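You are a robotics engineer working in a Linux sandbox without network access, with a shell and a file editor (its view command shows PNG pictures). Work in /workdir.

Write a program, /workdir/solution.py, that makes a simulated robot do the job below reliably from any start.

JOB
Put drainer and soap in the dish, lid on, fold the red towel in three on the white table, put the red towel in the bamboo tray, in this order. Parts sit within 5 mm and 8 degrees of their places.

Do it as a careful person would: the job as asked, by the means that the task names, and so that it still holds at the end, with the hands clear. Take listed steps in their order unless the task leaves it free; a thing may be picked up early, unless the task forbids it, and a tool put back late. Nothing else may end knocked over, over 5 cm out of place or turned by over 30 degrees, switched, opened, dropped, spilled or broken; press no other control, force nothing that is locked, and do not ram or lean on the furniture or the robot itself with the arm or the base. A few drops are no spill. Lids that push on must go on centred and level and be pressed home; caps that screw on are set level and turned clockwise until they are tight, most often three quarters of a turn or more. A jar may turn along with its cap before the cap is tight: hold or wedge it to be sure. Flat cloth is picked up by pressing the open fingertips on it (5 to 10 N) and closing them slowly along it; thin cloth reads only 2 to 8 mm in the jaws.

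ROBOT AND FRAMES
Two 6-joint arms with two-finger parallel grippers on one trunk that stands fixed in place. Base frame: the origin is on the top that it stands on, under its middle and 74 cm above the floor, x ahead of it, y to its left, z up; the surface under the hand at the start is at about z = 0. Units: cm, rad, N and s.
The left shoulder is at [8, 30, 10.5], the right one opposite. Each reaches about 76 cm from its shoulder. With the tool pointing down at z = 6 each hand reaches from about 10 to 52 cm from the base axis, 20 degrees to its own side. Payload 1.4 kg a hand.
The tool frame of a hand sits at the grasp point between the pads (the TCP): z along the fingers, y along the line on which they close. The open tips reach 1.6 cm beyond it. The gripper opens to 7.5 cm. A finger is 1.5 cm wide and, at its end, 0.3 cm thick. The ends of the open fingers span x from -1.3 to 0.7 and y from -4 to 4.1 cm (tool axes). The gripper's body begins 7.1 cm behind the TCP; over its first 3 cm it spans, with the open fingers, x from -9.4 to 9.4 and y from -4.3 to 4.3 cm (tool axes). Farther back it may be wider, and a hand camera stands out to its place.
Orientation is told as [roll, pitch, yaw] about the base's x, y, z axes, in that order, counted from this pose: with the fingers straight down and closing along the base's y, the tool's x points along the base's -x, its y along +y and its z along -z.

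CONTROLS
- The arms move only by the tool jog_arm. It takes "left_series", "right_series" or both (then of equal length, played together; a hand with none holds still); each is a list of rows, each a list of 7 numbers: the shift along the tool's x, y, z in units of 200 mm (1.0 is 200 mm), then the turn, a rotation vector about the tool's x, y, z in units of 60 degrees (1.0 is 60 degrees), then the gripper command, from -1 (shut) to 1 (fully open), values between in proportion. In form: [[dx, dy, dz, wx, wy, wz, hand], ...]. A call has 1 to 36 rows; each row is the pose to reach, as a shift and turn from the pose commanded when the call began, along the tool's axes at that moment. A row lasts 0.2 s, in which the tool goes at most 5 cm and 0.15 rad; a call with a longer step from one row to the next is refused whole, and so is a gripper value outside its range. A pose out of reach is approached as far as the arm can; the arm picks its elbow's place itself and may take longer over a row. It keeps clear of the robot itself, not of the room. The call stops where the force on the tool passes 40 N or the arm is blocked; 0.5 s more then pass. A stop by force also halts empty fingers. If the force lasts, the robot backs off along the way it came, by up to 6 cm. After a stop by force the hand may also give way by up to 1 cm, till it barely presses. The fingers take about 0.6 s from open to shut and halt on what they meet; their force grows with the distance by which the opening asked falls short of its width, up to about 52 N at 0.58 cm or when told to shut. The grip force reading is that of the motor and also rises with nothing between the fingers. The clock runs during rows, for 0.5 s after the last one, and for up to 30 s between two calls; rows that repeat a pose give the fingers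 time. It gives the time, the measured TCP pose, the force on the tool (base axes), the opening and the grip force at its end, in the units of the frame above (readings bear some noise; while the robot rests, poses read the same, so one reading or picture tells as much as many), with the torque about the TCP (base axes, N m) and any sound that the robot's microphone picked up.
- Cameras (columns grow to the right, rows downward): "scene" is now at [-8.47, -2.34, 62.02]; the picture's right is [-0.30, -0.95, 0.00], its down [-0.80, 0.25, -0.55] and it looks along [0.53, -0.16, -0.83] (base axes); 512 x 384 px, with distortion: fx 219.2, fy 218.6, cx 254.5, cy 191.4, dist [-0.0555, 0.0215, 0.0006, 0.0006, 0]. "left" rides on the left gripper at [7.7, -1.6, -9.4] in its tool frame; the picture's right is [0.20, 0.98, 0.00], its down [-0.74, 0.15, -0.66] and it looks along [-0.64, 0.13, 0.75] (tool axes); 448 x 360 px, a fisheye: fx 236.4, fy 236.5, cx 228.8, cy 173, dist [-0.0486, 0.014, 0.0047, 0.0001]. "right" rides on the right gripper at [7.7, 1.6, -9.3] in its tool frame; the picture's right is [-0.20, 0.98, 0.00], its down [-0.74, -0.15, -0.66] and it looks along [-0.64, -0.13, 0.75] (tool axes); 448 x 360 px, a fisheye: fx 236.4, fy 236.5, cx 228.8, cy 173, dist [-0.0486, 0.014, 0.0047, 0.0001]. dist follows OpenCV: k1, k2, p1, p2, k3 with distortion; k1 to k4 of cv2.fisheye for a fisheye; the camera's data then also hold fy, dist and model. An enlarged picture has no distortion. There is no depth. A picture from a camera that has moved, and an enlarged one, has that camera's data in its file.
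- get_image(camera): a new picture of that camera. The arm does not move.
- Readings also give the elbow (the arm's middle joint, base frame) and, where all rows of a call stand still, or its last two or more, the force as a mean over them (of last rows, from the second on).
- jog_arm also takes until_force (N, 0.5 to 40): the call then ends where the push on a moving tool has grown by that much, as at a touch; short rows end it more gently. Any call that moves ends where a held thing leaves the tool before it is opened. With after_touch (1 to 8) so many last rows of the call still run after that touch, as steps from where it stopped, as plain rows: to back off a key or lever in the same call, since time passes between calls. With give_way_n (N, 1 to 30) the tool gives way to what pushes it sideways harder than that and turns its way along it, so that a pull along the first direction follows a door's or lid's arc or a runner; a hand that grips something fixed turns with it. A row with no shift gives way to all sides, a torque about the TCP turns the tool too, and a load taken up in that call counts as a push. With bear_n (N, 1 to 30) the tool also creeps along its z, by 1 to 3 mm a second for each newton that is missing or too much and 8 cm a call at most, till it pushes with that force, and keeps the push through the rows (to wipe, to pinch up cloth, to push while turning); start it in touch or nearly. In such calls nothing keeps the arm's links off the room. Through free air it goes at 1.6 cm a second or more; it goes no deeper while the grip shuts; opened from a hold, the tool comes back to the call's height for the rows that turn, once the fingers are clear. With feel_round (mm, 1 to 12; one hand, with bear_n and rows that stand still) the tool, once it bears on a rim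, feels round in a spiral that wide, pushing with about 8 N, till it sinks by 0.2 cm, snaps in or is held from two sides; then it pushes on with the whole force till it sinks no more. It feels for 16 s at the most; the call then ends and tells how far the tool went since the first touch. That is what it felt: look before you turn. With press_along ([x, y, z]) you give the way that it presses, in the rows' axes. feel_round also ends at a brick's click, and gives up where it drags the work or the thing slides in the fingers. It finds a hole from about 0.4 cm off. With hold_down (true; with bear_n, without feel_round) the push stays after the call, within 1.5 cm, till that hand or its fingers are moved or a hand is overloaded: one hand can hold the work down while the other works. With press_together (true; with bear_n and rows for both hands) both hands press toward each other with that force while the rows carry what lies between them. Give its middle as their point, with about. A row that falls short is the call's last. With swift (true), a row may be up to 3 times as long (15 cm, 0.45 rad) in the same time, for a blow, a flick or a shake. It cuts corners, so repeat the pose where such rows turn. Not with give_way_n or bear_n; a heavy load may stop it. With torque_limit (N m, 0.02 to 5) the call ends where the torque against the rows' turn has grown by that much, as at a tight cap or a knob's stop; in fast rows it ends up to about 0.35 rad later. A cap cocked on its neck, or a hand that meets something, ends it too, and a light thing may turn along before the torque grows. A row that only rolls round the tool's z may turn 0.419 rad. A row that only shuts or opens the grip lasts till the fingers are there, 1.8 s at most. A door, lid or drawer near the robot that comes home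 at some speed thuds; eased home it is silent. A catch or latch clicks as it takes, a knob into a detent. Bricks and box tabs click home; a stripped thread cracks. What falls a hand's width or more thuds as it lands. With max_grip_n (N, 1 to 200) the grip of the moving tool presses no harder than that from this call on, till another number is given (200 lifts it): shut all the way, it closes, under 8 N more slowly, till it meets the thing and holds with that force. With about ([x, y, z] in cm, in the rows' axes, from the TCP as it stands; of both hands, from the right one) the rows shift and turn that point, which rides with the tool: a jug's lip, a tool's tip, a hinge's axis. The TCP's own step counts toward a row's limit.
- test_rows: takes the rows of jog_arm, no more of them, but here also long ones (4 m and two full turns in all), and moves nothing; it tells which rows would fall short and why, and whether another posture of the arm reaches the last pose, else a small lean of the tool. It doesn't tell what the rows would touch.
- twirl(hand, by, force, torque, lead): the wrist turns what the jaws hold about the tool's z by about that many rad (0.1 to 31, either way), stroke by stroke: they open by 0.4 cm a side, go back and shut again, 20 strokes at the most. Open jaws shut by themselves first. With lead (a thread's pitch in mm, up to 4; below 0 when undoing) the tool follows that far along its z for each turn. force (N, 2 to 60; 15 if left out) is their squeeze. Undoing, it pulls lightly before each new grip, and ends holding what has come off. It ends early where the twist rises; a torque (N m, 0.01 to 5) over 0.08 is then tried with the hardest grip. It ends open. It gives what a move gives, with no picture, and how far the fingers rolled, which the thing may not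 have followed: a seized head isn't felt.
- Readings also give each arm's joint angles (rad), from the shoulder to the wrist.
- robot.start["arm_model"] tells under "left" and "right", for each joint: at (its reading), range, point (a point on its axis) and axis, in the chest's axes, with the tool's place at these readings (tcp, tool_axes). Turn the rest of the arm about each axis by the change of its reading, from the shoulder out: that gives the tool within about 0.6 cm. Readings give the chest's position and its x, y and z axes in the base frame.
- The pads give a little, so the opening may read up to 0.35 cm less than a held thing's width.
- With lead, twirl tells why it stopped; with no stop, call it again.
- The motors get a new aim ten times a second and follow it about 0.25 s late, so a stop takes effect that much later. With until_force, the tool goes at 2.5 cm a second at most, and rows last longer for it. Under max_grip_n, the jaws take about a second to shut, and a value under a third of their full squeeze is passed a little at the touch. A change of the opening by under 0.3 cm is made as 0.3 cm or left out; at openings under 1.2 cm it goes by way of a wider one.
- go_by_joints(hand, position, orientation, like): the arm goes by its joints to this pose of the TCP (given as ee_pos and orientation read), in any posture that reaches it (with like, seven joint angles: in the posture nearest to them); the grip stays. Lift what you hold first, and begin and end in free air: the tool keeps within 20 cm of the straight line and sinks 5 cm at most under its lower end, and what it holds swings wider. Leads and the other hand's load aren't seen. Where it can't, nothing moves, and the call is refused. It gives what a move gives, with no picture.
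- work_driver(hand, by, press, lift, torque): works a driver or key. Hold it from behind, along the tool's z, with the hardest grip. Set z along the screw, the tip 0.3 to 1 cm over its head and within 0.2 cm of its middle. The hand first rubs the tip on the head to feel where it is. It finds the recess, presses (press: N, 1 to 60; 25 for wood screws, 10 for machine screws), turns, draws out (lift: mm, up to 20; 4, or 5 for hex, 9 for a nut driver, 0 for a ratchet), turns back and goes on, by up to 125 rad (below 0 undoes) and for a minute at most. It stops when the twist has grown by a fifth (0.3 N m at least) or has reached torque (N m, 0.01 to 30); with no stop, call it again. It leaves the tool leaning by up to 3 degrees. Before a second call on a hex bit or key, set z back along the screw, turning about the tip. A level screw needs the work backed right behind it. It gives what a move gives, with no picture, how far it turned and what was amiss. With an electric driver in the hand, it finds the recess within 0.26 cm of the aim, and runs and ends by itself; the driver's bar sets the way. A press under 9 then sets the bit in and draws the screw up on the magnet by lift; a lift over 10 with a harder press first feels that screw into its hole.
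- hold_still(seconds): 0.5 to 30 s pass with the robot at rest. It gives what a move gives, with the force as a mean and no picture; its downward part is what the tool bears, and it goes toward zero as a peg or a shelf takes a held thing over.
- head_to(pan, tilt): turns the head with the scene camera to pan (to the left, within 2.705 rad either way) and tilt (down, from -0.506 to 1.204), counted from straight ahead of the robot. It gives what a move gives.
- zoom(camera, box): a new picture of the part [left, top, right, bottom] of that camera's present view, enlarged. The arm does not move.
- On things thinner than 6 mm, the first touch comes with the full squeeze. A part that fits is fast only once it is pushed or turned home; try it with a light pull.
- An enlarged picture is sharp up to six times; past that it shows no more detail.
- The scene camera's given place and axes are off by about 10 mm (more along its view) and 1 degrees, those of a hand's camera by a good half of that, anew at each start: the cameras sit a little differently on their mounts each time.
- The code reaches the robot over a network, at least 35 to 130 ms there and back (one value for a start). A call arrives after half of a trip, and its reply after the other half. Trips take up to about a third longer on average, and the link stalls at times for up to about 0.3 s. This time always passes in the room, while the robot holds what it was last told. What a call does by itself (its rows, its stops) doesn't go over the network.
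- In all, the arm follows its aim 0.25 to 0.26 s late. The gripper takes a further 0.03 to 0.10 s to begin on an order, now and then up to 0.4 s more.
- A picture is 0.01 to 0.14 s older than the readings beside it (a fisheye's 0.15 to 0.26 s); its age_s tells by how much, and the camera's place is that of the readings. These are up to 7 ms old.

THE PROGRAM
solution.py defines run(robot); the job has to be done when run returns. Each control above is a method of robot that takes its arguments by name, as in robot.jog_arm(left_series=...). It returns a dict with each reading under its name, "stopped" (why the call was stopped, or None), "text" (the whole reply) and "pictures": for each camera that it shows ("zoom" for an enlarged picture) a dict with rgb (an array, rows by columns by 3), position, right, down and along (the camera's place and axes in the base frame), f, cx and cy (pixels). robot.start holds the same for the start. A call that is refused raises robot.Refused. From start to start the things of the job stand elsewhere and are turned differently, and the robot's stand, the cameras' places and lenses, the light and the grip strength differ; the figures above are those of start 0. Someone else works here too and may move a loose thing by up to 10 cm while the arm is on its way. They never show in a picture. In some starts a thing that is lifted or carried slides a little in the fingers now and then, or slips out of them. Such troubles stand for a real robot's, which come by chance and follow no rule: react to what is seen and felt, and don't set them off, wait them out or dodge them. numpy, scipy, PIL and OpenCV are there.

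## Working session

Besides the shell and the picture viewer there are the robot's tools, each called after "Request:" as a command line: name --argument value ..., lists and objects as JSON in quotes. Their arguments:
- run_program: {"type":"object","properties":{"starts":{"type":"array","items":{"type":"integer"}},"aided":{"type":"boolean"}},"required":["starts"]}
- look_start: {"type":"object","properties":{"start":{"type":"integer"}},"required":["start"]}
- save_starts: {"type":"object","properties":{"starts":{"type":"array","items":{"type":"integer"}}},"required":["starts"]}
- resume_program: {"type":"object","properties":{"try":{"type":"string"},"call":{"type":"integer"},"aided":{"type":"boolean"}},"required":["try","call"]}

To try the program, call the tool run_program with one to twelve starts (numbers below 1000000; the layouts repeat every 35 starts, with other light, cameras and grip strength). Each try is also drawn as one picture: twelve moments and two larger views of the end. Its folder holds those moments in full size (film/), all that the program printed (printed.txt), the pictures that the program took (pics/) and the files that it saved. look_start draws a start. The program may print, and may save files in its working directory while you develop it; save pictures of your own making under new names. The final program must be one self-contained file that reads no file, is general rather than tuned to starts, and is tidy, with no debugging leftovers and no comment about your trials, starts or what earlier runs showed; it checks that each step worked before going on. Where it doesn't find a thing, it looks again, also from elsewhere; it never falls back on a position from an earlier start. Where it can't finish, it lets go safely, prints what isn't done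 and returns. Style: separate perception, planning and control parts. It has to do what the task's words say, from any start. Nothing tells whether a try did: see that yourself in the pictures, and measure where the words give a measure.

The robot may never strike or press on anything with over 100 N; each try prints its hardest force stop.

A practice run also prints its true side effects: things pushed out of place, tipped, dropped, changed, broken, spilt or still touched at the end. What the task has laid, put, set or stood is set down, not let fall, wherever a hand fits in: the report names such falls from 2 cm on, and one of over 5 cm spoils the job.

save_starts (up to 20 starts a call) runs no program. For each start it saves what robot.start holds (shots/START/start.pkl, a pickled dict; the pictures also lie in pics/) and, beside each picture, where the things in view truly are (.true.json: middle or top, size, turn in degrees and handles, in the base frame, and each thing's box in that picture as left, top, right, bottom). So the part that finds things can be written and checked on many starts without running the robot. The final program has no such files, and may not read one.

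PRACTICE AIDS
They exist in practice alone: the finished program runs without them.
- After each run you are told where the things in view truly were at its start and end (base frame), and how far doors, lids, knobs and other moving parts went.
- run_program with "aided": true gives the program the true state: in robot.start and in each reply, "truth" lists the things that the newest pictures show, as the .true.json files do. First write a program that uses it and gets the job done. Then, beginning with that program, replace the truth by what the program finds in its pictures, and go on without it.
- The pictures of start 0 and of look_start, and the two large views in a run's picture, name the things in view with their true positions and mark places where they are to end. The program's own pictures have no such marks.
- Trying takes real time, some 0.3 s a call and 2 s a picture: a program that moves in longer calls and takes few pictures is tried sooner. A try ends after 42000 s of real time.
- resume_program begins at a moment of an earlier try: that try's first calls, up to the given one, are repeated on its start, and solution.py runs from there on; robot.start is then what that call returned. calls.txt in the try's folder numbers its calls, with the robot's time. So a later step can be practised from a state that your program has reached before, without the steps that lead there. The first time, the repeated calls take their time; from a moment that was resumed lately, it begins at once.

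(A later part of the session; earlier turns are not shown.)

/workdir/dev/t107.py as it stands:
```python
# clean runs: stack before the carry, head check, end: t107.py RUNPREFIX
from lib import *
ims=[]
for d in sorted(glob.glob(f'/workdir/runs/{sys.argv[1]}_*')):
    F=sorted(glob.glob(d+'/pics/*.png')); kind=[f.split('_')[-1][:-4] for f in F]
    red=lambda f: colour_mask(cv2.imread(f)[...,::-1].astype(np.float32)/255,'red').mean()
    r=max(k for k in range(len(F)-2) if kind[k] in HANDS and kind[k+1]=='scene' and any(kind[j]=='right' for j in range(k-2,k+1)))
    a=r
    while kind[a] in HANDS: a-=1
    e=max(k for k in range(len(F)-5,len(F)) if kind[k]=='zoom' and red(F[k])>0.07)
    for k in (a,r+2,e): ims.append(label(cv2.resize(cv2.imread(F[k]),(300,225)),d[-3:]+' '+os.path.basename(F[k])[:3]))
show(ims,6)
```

View /workdir/dev/t.png

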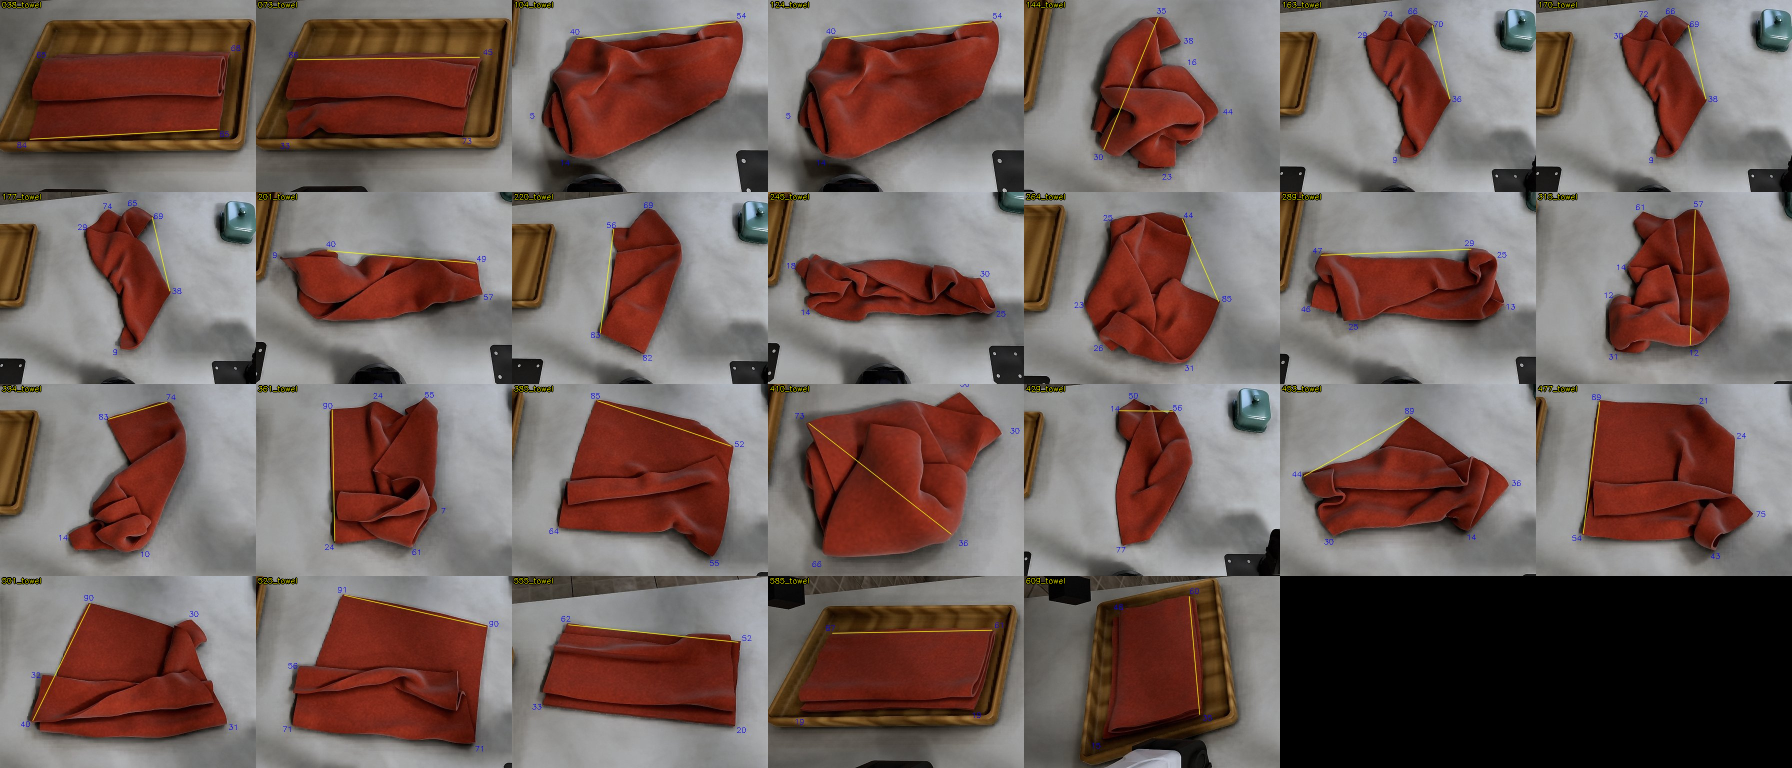

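Request:
run_program --starts '[687,688,689,690,691,692,693,694,695,696,710,715]'

```text
start 687: the program ran to its end; ended at 280 s after 218 calls; force stops 0; side effects: none; picture: runs/119_start687/film.png
truly, at the start (base frame, cm): teal soap dish middle [40.7, -32.2, 0.7], turned 68.0 degrees; slatted soap drainer middle [54.8, -23.7, 0.7], turned -55.0 degrees; purple soap bar middle [40.3, -18.0, 1.0], turned 157.0 degrees; teal china lid middle [19.0, -24.3, 3.2], turned 99.0 degrees; red towel middle [36.9, 2.7, 1.9], its own corners [[49.1, 10.4, 0.3], [33.4, 8.9, 0.4], [17.2, -0.2, 3.1], [43.8, -9.5, 0.3]], 32% lying open; white table top [31.4, 6.0, 0.0], turned 81.0 degrees; bamboo tray inside top [47.0, 38.8, 0.6], turned 67.0 degrees; bamboo tray middle [47.0, 38.8, 1.4], turned 67.0 degrees
truly, at the end (base frame, cm): teal soap dish middle [40.7, -32.1, 0.7], turned 68.0 degrees; teal china lid middle [40.7, -32.0, 3.7], turned 68.0 degrees; red towel middle [48.0, 39.2, 1.7], its own corners [[64.5, 40.7, 1.0], [37.3, 50.9, 1.6], [32.8, 35.6, 0.9], [57.8, 28.4, 0.9]], 33% lying open; white table top [31.4, 6.0, 0.0], turned 81.0 degrees; bamboo tray inside top [47.3, 39.4, 0.6], turned 68.0 degrees
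The job is done.

start 688: the program ran to its end; ended at 527 s after 424 calls; force stops 0; side effects: none; picture: runs/119_start688/film.png
truly, at the start (base frame, cm): teal soap dish middle [36.0, -46.4, 0.7], turned -13.0 degrees; slatted soap drainer middle [46.2, -26.5, 0.7], turned 51.0 degrees; purple soap bar middle [25.2, -23.8, 1.0], turned 13.0 degrees; teal china lid middle [18.4, -41.6, 3.2], turned 88.0 degrees; red towel middle [29.5, -4.9, 2.0], its own corners [[42.0, 2.5, 0.9], [26.1, 1.1, 0.3], [10.3, -6.3, 2.5], [37.0, -16.3, 0.3]], 29% lying open; white table top [23.5, -1.0, 0.0], turned 84.0 degrees; bamboo tray inside top [39.5, 37.2, 0.6], turned 102.0 degrees; bamboo tray middle [39.5, 37.2, 1.4], turned 102.0 degrees; succulent middle [-10.9, -58.7, 5.3], turned 84.0 degrees
truly, at the end (base frame, cm): teal soap dish middle [36.0, -47.0, 0.7], turned -13.0 degrees; teal china lid middle [36.2, -47.1, 3.7], turned 167.0 degrees; red towel middle [40.7, 38.0, 1.6], its own corners [[52.3, 49.6, 1.3], [24.4, 41.2, 1.4], [30.4, 25.1, 0.9], [56.5, 35.2, 0.9]], 35% lying open; white table top [23.5, -1.0, 0.0], turned 84.0 degrees; bamboo tray inside top [40.0, 37.9, 0.6], turned 103.0 degrees; bamboo tray middle [40.0, 37.9, 1.4], turned 103.0 degrees
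The job is done.

start 689: the program ran to its end; ended at 365 s after 289 calls; force stops 0; side effects: none; picture: runs/119_start689/film.png
truly, at the start (base frame, cm): teal soap dish middle [39.0, -50.8, 0.7], turned -43.0 degrees; slatted soap drainer middle [19.6, -24.3, 0.7], turned 81.0 degrees; purple soap bar middle [51.4, -26.9, 1.0], turned 135.0 degrees; teal china lid middle [12.3, -48.5, 3.2], turned 62.0 degrees; red towel middle [34.0, -12.0, 1.9], its own corners [[45.4, -3.4, 0.3], [30.3, -5.8, 0.3], [14.8, -16.6, 3.2], [42.4, -23.3, 0.3]], 32% lying open; white table top [26.1, -8.2, 0.0], turned 77.0 degrees; bamboo tray inside top [44.7, 19.2, 0.6], turned 67.0 degrees; bamboo tray middle [44.7, 19.2, 1.4], turned 67.0 degrees; lint roller middle [9.1, 53.0, 2.6], turned 81.0 degrees
truly, at the end (base frame, cm): teal soap dish middle [39.0, -50.8, 0.7], turned -43.0 degrees; teal china lid middle [39.1, -50.9, 3.7], turned 137.0 degrees; red towel middle [42.3, 18.6, 1.6], its own corners [[59.5, 20.5, 1.0], [32.4, 31.5, 1.1], [26.1, 17.0, 0.9], [52.4, 6.0, 0.9]], 35% lying open; white table top [26.1, -8.2, 0.0], turned 77.0 degrees; bamboo tray inside top [43.7, 19.1, 0.6], turned 66.0 degrees
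The job is done.

start 690: the program ran to its end; ended at 316 s after 247 calls; force stops 0; side effects: none; picture: runs/119_start690/film.png
truly, at the start (base frame, cm): teal soap dish middle [40.1, -33.0, 0.7], turned -32.0 degrees; slatted soap drainer middle [50.9, -3.3, 0.7], turned -68.0 degrees; purple soap bar middle [40.4, -15.5, 1.0], turned -3.0 degrees; teal china lid middle [23.5, -23.4, 3.2], turned -118.0 degrees; red towel middle [36.5, 8.3, 1.9], its own corners [[47.4, 16.9, 0.3], [32.1, 13.7, 0.3], [26.8, 10.2, 3.6], [44.5, -2.5, 0.3]], 28% lying open; white table top [26.9, 9.5, 0.0], turned 84.0 degrees; bamboo tray inside top [39.4, 36.4, 0.6], turned 84.0 degrees; bamboo tray middle [39.4, 36.4, 1.4], turned 84.0 degrees
truly, at the end (base frame, cm): teal soap dish middle [40.4, -32.6, 0.7], turned -32.0 degrees; teal china lid middle [40.6, -32.6, 3.7], turned 148.0 degrees; red towel middle [41.2, 36.2, 1.5], its own corners [[57.0, 42.9, 1.7], [27.7, 45.8, 0.9], [26.2, 29.0, 1.0], [54.6, 27.4, 0.9]], 36% lying open; white table top [26.9, 9.5, 0.0], turned 84.0 degrees; bamboo tray inside top [40.4, 37.0, 0.6], turned 86.0 degrees
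The job is done.

start 691: the program ran to its end; ended at 344 s after 234 calls; force stops 0; side effects: none; picture: runs/119_start691/film.png
truly, at the start (base frame, cm): teal soap dish middle [26.8, 7.2, 0.7], turned 145.0 degrees; slatted soap drainer middle [42.6, -14.2, 0.7], turned -50.0 degrees; purple soap bar middle [32.8, -5.0, 1.0], turned -18.0 degrees; teal china lid middle [21.4, -15.1, 3.2], turned 0.0 degrees; red towel middle [49.5, 18.4, 2.1], its own corners [[63.7, 17.4, 0.6], [49.8, 25.3, 0.3], [42.3, 27.7, 3.6], [48.5, 5.8, 0.3]], 25% lying open; white table top [41.7, 24.4, 0.0], turned 47.0 degrees; bamboo tray inside top [70.5, 52.0, 0.6], turned 40.0 degrees; bamboo tray middle [70.5, 52.0, 1.4], turned 40.0 degrees
truly, at the end (base frame, cm): teal soap dish middle [26.8, 7.2, 0.7], turned 145.0 degrees; teal china lid middle [26.9, 7.4, 3.7], turned -35.0 degrees; red towel middle [70.2, 52.0, 1.5], its own corners [[74.5, 36.3, 1.0], [54.8, 57.0, 1.0], [65.2, 68.2, 1.8], [86.0, 47.4, 1.6]], 35% lying open; white table top [41.7, 24.4, 0.0], turned 47.0 degrees; bamboo tray inside top [70.1, 52.6, 0.6], turned 42.0 degrees
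The job is done.

start 692: the program ran to its end; ended at 327 s after 247 calls; force stops 0; side effects: none; picture: runs/119_start692/film.png
truly, at the start (base frame, cm): teal soap dish middle [37.1, -43.3, 0.7], turned 68.0 degrees; slatted soap drainer middle [53.7, -29.5, 0.7], turned -57.0 degrees; purple soap bar middle [50.9, -17.5, 1.0], turned 160.0 degrees; teal china lid middle [25.6, -24.8, 3.2], turned -76.0 degrees; red towel middle [37.8, 2.7, 2.0], its own corners [[46.5, 9.6, 3.8], [36.9, 10.8, 0.3], [18.3, 3.7, 0.3], [38.0, -9.8, 0.3]], 29% lying open; white table top [27.3, 1.2, 0.0], turned 83.0 degrees; bamboo tray inside top [41.6, 25.1, 0.6], turned 67.0 degrees; bamboo tray middle [41.6, 25.1, 1.4], turned 67.0 degrees
truly, at the end (base frame, cm): teal soap dish middle [37.4, -43.4, 0.7], turned 69.0 degrees; teal china lid middle [37.5, -43.5, 3.7], turned -111.0 degrees; red towel middle [43.2, 25.1, 1.7], its own corners [[59.6, 26.4, 1.9], [32.2, 36.9, 1.6], [27.5, 21.1, 0.9], [53.3, 12.6, 0.9]], 33% lying open; white table top [27.3, 1.2, 0.0], turned 83.0 degrees; bamboo tray inside top [41.7, 25.4, 0.6], turned 66.0 degrees; bamboo tray middle [41.7, 25.4, 1.4], turned 66.0 degrees
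The job is done.

start 693: the program ran to its end; ended at 295 s after 229 calls; force stops 0; side effects: none; picture: runs/119_start693/film.png
truly, at the start (base frame, cm): teal soap dish middle [23.2, -22.3, 0.7], turned 86.0 degrees; slatted soap drainer middle [33.8, -9.9, 0.7], turned 153.0 degrees; purple soap bar middle [15.5, 3.0, 1.0], turned -143.0 degrees; teal china lid middle [12.3, -8.9, 3.2], turned 68.0 degrees; red towel middle [38.9, 11.1, 2.0], its own corners [[53.1, 12.9, 1.2], [38.3, 18.2, 0.3], [30.9, 18.2, 3.1], [39.3, -2.3, 0.3]], 27% lying open; white table top [26.3, 22.7, 0.0], turned 58.0 degrees; bamboo tray inside top [47.0, 55.8, 0.6], turned 71.0 degrees; bamboo tray middle [47.0, 55.8, 1.4], turned 71.0 degrees
truly, at the end (base frame, cm): teal soap dish middle [23.1, -22.4, 0.7], turned 86.0 degrees; teal china lid middle [23.0, -22.4, 3.7], turned 85.0 degrees; red towel middle [48.6, 54.6, 1.8], its own corners [[64.0, 56.6, 2.9], [36.8, 65.6, 2.1], [33.8, 50.1, 1.1], [59.6, 43.9, 0.9]], 32% lying open; white table top [26.3, 22.7, 0.0], turned 58.0 degrees; bamboo tray inside top [47.4, 55.2, 0.6], turned 71.0 degrees
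The job is done.

start 694: the program ran to its end; ended at 320 s after 239 calls; force stops 0; side effects: none; picture: runs/119_start694/film.png
truly, at the start (base frame, cm): teal soap dish middle [38.8, -20.3, 0.7], turned 63.0 degrees; slatted soap drainer middle [46.5, -34.6, 0.7], turned -176.0 degrees; purple soap bar middle [50.8, -11.5, 1.0], turned 75.0 degrees; teal china lid middle [29.4, -39.2, 3.2], turned -87.0 degrees; red towel middle [39.7, 3.2, 2.0], its own corners [[52.5, 9.5, 0.9], [36.9, 9.7, 0.3], [29.9, 6.4, 3.1], [44.7, -8.2, 0.3]], 27% lying open; white table top [27.1, 3.9, 0.0], turned 80.0 degrees; bamboo tray inside top [40.3, 41.5, 0.6], turned 90.0 degrees; bamboo tray middle [40.3, 41.5, 1.4], turned 90.0 degrees
truly, at the end (base frame, cm): teal soap dish middle [38.8, -20.3, 0.7], turned 63.0 degrees; teal china lid middle [38.8, -20.5, 3.7], turned -116.0 degrees; red towel middle [40.4, 40.1, 1.6], its own corners [[55.2, 47.9, 2.1], [25.8, 47.2, 0.9], [26.4, 31.5, 0.9], [54.6, 35.8, 0.9]], 34% lying open; white table top [27.1, 3.9, 0.0], turned 80.0 degrees; bamboo tray inside top [40.1, 41.2, 0.6], turned 90.0 degrees
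The job is done.

start 695: the program ran to its end; ended at 291 s after 226 calls; force stops 0; side effects: none; picture: runs/119_start695/film.png
truly, at the start (base frame, cm): teal soap dish middle [33.6, -38.5, 0.7], turned 44.0 degrees; slatted soap drainer middle [53.8, -10.3, 0.7], turned -162.0 degrees; purple soap bar middle [36.0, -23.5, 1.0], turned -100.0 degrees; teal china lid middle [17.7, -7.0, 3.2], turned -51.0 degrees; red towel middle [33.1, 7.8, 2.0], its own corners [[44.3, 17.0, 0.4], [28.8, 13.4, 0.3], [13.8, 2.6, 2.3], [41.9, -1.9, 0.3]], 29% lying open; white table top [27.6, 9.5, 0.0], turned 84.0 degrees; bamboo tray inside top [37.6, 50.0, 0.6], turned 82.0 degrees; bamboo tray middle [37.6, 50.0, 1.4], turned 82.0 degrees
truly, at the end (base frame, cm): teal soap dish middle [33.9, -39.0, 0.7], turned 45.0 degrees; teal china lid middle [34.0, -39.0, 3.7], turned -135.0 degrees; red towel middle [35.5, 50.1, 1.7], its own corners [[51.2, 55.4, 1.7], [22.1, 59.4, 1.6], [20.5, 43.5, 0.9], [48.3, 40.3, 1.3]], 33% lying open; white table top [27.6, 9.5, 0.0], turned 84.0 degrees; bamboo tray inside top [36.8, 50.6, 0.6], turned 82.0 degrees
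The job is done.

start 696: the program ran to its end; ended at 280 s after 216 calls; force stops 0; side effects: none; picture: runs/119_start696/film.png
truly, at the start (base frame, cm): teal soap dish middle [16.5, -13.5, 0.7], turned -15.0 degrees; slatted soap drainer middle [36.0, 2.1, 0.7], turned 9.0 degrees; purple soap bar middle [29.8, 14.1, 1.0], turned 44.0 degrees; teal china lid middle [8.8, 12.9, 3.2], turned -20.0 degrees; red towel middle [50.6, 12.9, 2.0], its own corners [[61.6, 3.2, 1.1], [55.4, 18.3, 0.3], [41.9, 31.0, 0.9], [42.4, 2.5, 0.3]], 30% lying open; white table top [45.2, 27.8, 0.0], turned 34.0 degrees; bamboo tray inside top [70.4, 37.1, 0.6], turned 54.0 degrees; bamboo tray middle [70.4, 37.1, 1.4], turned 54.0 degrees
truly, at the end (base frame, cm): teal soap dish middle [16.5, -13.8, 0.7], turned -15.0 degrees; teal china lid middle [16.6, -13.8, 3.7], turned -15.0 degrees; red towel middle [70.4, 35.8, 1.6], its own corners [[87.8, 35.7, 0.9], [62.8, 51.5, 0.9], [55.4, 40.2, 0.9], [78.8, 23.1, 0.9]], 36% lying open; white table top [45.2, 27.8, 0.0], turned 34.0 degrees; bamboo tray inside top [70.2, 37.2, 0.6], turned 54.0 degrees
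The job is done.

start 710: the program ran to its end; ended at 369 s after 252 calls; force stops 0; side effects: none; picture: runs/119_start710/film.png
truly, at the start (base frame, cm): teal soap dish middle [48.6, -33.4, 0.7], turned -10.0 degrees; slatted soap drainer middle [56.7, -14.0, 0.7], turned 60.0 degrees; purple soap bar middle [52.5, 6.5, 1.0], turned -20.0 degrees; teal china lid middle [25.7, -23.4, 3.2], turned -7.0 degrees; red towel middle [33.5, 8.6, 1.9], its own corners [[41.0, 21.0, 0.5], [27.5, 12.1, 0.3], [16.9, -1.7, 2.8], [44.5, 2.0, 0.3]], 28% lying open; white table top [25.1, 8.1, 0.0], turned 100.0 degrees; bamboo tray inside top [31.0, 43.9, 0.6], turned 109.0 degrees; bamboo tray middle [31.0, 43.9, 1.4], turned 109.0 degrees; succulent middle [8.0, -56.8, 5.3], turned 100.0 degrees
truly, at the end (base frame, cm): teal soap dish middle [48.6, -33.4, 0.7], turned -10.0 degrees; teal china lid middle [48.5, -33.2, 3.7], turned -10.0 degrees; red towel middle [30.6, 45.6, 1.5], its own corners [[14.3, 48.0, 0.9], [40.8, 58.3, 1.4], [46.9, 40.7, 0.9], [18.4, 34.0, 2.0]], 36% lying open; white table top [25.1, 8.1, 0.0], turned 100.0 degrees; bamboo tray inside top [31.1, 44.0, 0.6], turned 109.0 degrees; bamboo tray middle [31.1, 44.0, 1.4], turned 109.0 degrees
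The job is done.

start 715: the program ran to its end; ended at 415 s after 322 calls; force stops 0; side effects: none; picture: runs/119_start715/film.png
truly, at the start (base frame, cm): teal soap dish middle [33.1, -3.9, 0.7], turned 49.0 degrees; slatted soap drainer middle [33.8, -18.1, 0.7], turned -114.0 degrees; purple soap bar middle [19.1, 7.4, 1.0], turned 137.0 degrees; teal china lid middle [17.1, -12.9, 3.2], turned -118.0 degrees; red towel middle [41.1, 22.0, 2.0], its own corners [[55.2, 18.4, 0.8], [43.4, 28.8, 0.3], [26.9, 34.8, 4.1], [38.3, 9.1, 0.3]], 29% lying open; white table top [36.2, 25.1, 0.0], turned 46.0 degrees; bamboo tray middle [62.5, 46.9, 1.4], turned 65.0 degrees
truly, at the end (base frame, cm): teal soap dish middle [33.0, -3.9, 0.7], turned 48.0 degrees; teal china lid middle [33.1, -3.8, 3.7], turned -131.0 degrees; red towel middle [62.9, 45.5, 1.5], its own corners [[79.8, 45.6, 1.9], [53.4, 58.2, 2.5], [46.1, 44.5, 0.9], [72.1, 33.1, 0.9]], 35% lying open; white table top [36.2, 25.1, 0.0], turned 46.0 degrees; bamboo tray inside top [62.0, 46.5, 0.6], turned 61.0 degrees
The job is done.
```

```bash
cd /workdir/dev; python3 - <<'E'
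import numpy as np
C={687:[[64.5,40.7],[37.3,50.9],[32.8,35.6],[57.8,28.4]],688:[[52.3,49.6],[24.4,41.2],[30.4,25.1],[56.5,35.2]],689:[[59.5,20.5],[32.4,31.5],[26.1,17.0],[52.4,6.0]],690:[[57.0,42.9],[27.7,45.8],[26.2,29.0],[54.6,27.4]],691:[[74.5,36.3],[54.8,57.0],[65.2,68.2],[86.0,47.4]],692:[[59.6,26.4],[32.2,36.9],[27.5,21.1],[53.3,12.6]],693:[[64.0,56.6],[36.8,65.6],[33.8,50.1],[59.6,43.9]],694:[[55.2,47.9],[25.8,47.2],[26.4,31.5],[54.6,35.8]],695:[[51.2,55.4],[22.1,59.4],[20.5,43.5],[48.3,40.3]],696:[[87.8,35.7],[62.8,51.5],[55.4,40.2],[78.8,23.1]],710:[[14.3,48.0],[40.8,58.3],[46.9,40.7],[18.4,34.0]],715:[[79.8,45.6],[53.4,58.2],[46.1,44.5],[72.1,33.1]]}
for n,c in C.items():
    c=np.array(c); d=lambda a,b:round(float(np.linalg.norm(c[a]-c[b])),1); print(n,d(0,3),d(1,2),d(0,1),d(2,3))
E
python3 t107.py 119
```

```text
687 14.0 15.9 29.0 26.0
688 15.0 17.2 29.1 28.0
689 16.1 15.8 29.2 28.5
690 15.7 16.9 29.4 28.4
691 16.0 15.3 28.6 29.4
692 15.2 16.5 29.3 27.2
693 13.4 15.8 28.7 26.5
694 12.1 15.7 29.4 28.5
695 15.4 16.0 29.4 28.0
696 15.5 13.5 29.6 29.0
710 14.6 18.6 28.4 29.3
715 14.7 15.5 29.3 28.4
```

View /workdir/dev/t.png

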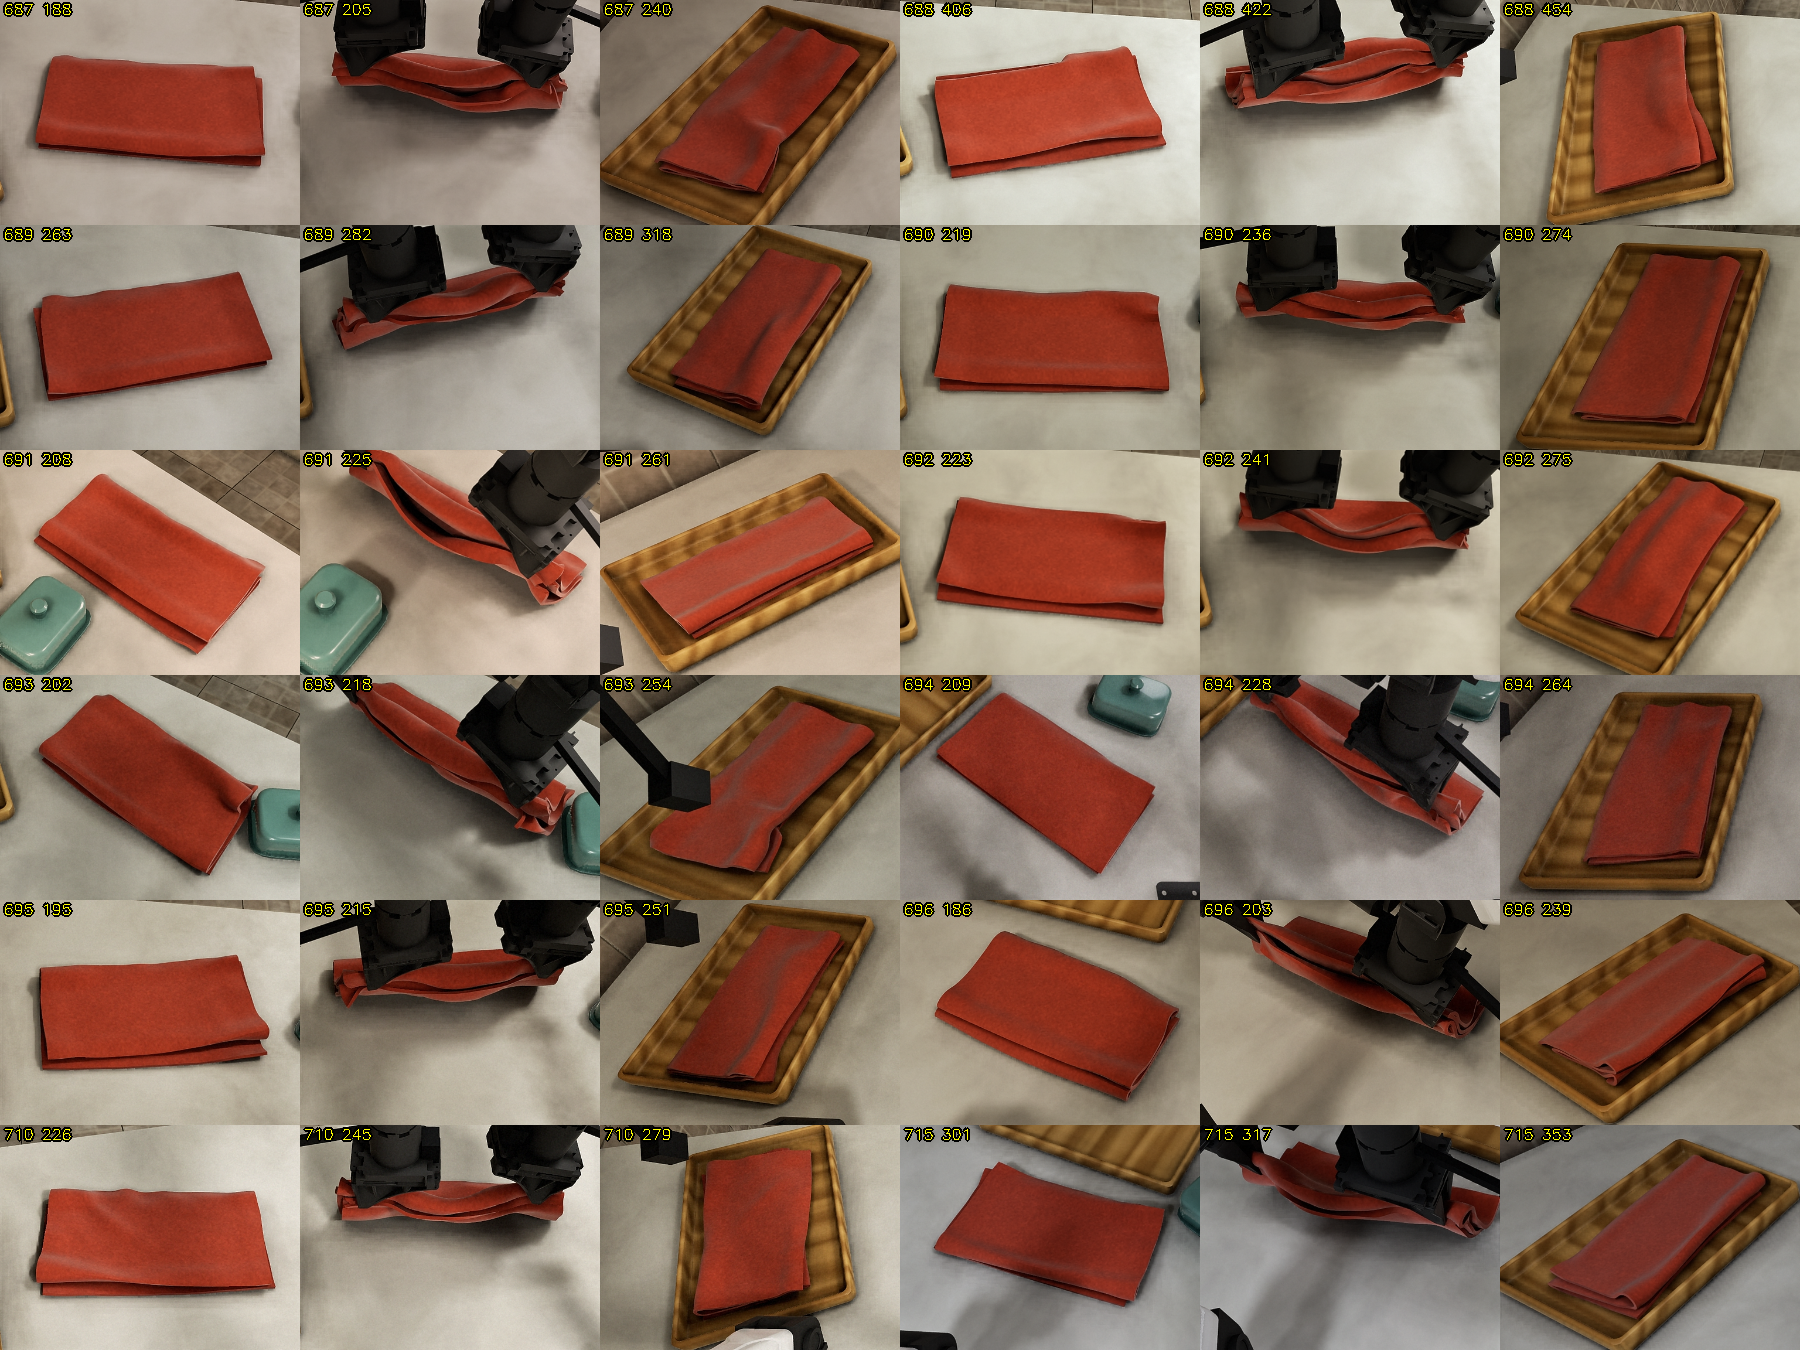

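```bash
cd /workdir/dev; python3 - <<'E'
import glob,re,json,numpy as np
for f in sorted(glob.glob('/workdir/runs/099*/out.txt')):
    l=[l for l in open(f) if ' T look' in l][-1]; c=np.array(json.loads(re.search(r'\[\[.*\]\]',l)[0]))[:,:2]
    L=[l for l in open(f) if ' T lay' in l][-1]; h=np.array(json.loads(re.search(r'\[\[.*\]\]',L)[0]))[:,:2]
    print(f.split('/')[-2][-3:],'%.1f %.1f held %.1f %.1f'%(np.linalg.norm(c[0]-c[1]),np.linalg.norm(c[2]-c[3]),np.linalg.norm(h[0]-h[1]),np.linalg.norm(h[2]-h[3])),l.split()[-2:])
E
cat t120.py; python3 t120.py 119 0; cp t.png ta.png; python3 t120.py 119 6; cp t.png tb.png
```

```text
619 29.3 29.0 held 29.4 26.3 ['0.36', '2.90']
624 29.5 28.5 held 29.6 27.3 ['0.35', '3.40']
629 29.4 28.4 held 29.5 27.4 ['0.34', '3.00']
631 29.6 29.1 held 29.3 28.2 ['0.34', '3.40']
636 29.5 28.8 held 29.5 27.0 ['0.34', '3.20']
637 29.0 28.2 held 29.2 26.5 ['0.34', '3.10']
638 29.2 28.7 held 29.2 27.3 ['0.37', '3.50']
639 29.5 28.9 held 29.5 27.3 ['0.36', '3.20']
641 29.3 29.2 held 29.1 27.5 ['0.36', '3.10']
642 29.3 28.9 held 29.2 26.8 ['0.35', '2.80']
643 29.2 28.8 held 28.9 27.3 ['0.35', '3.10']
649 29.5 28.0 held 29.1 26.6 ['0.35', '3.70']
# clean runs: last hand picture of each round of the dish work: t120.py RUNPREFIX
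from lib import *
ims=[]
for d in sorted(glob.glob(f'/workdir/runs/{sys.argv[1]}_*')):
    F=sorted(glob.glob(d+'/pics/*.png'))[3:]; kind=[f.split('_')[-1][:-4] for f in F]
    s=''.join(k[0] for k in kind)
    import re
    rounds=[m for m in re.finditer('[lr]+',s)]
    row=[];long=0
    for m in rounds:
        if s[m.start()-2:m.start()]=='sz' and s[m.start()-8:m.start()]=='szzszzsz' and long>=3: break
        if m.end()-m.start()>=6: long+=1
        f=F[m.end()-1]
        row.append(label(cv2.resize(cv2.imread(f),(280,225)),d[-3:]+' '+os.path.basename(f)[:3]+' n%d'%(m.end()-m.start())))
        if len(row)==6: break
    ims+=row+[np.zeros_like(row[0])]*(6-len(row))
a=int(sys.argv[2]); show(ims[a*6:(a+6)*6],6)
```

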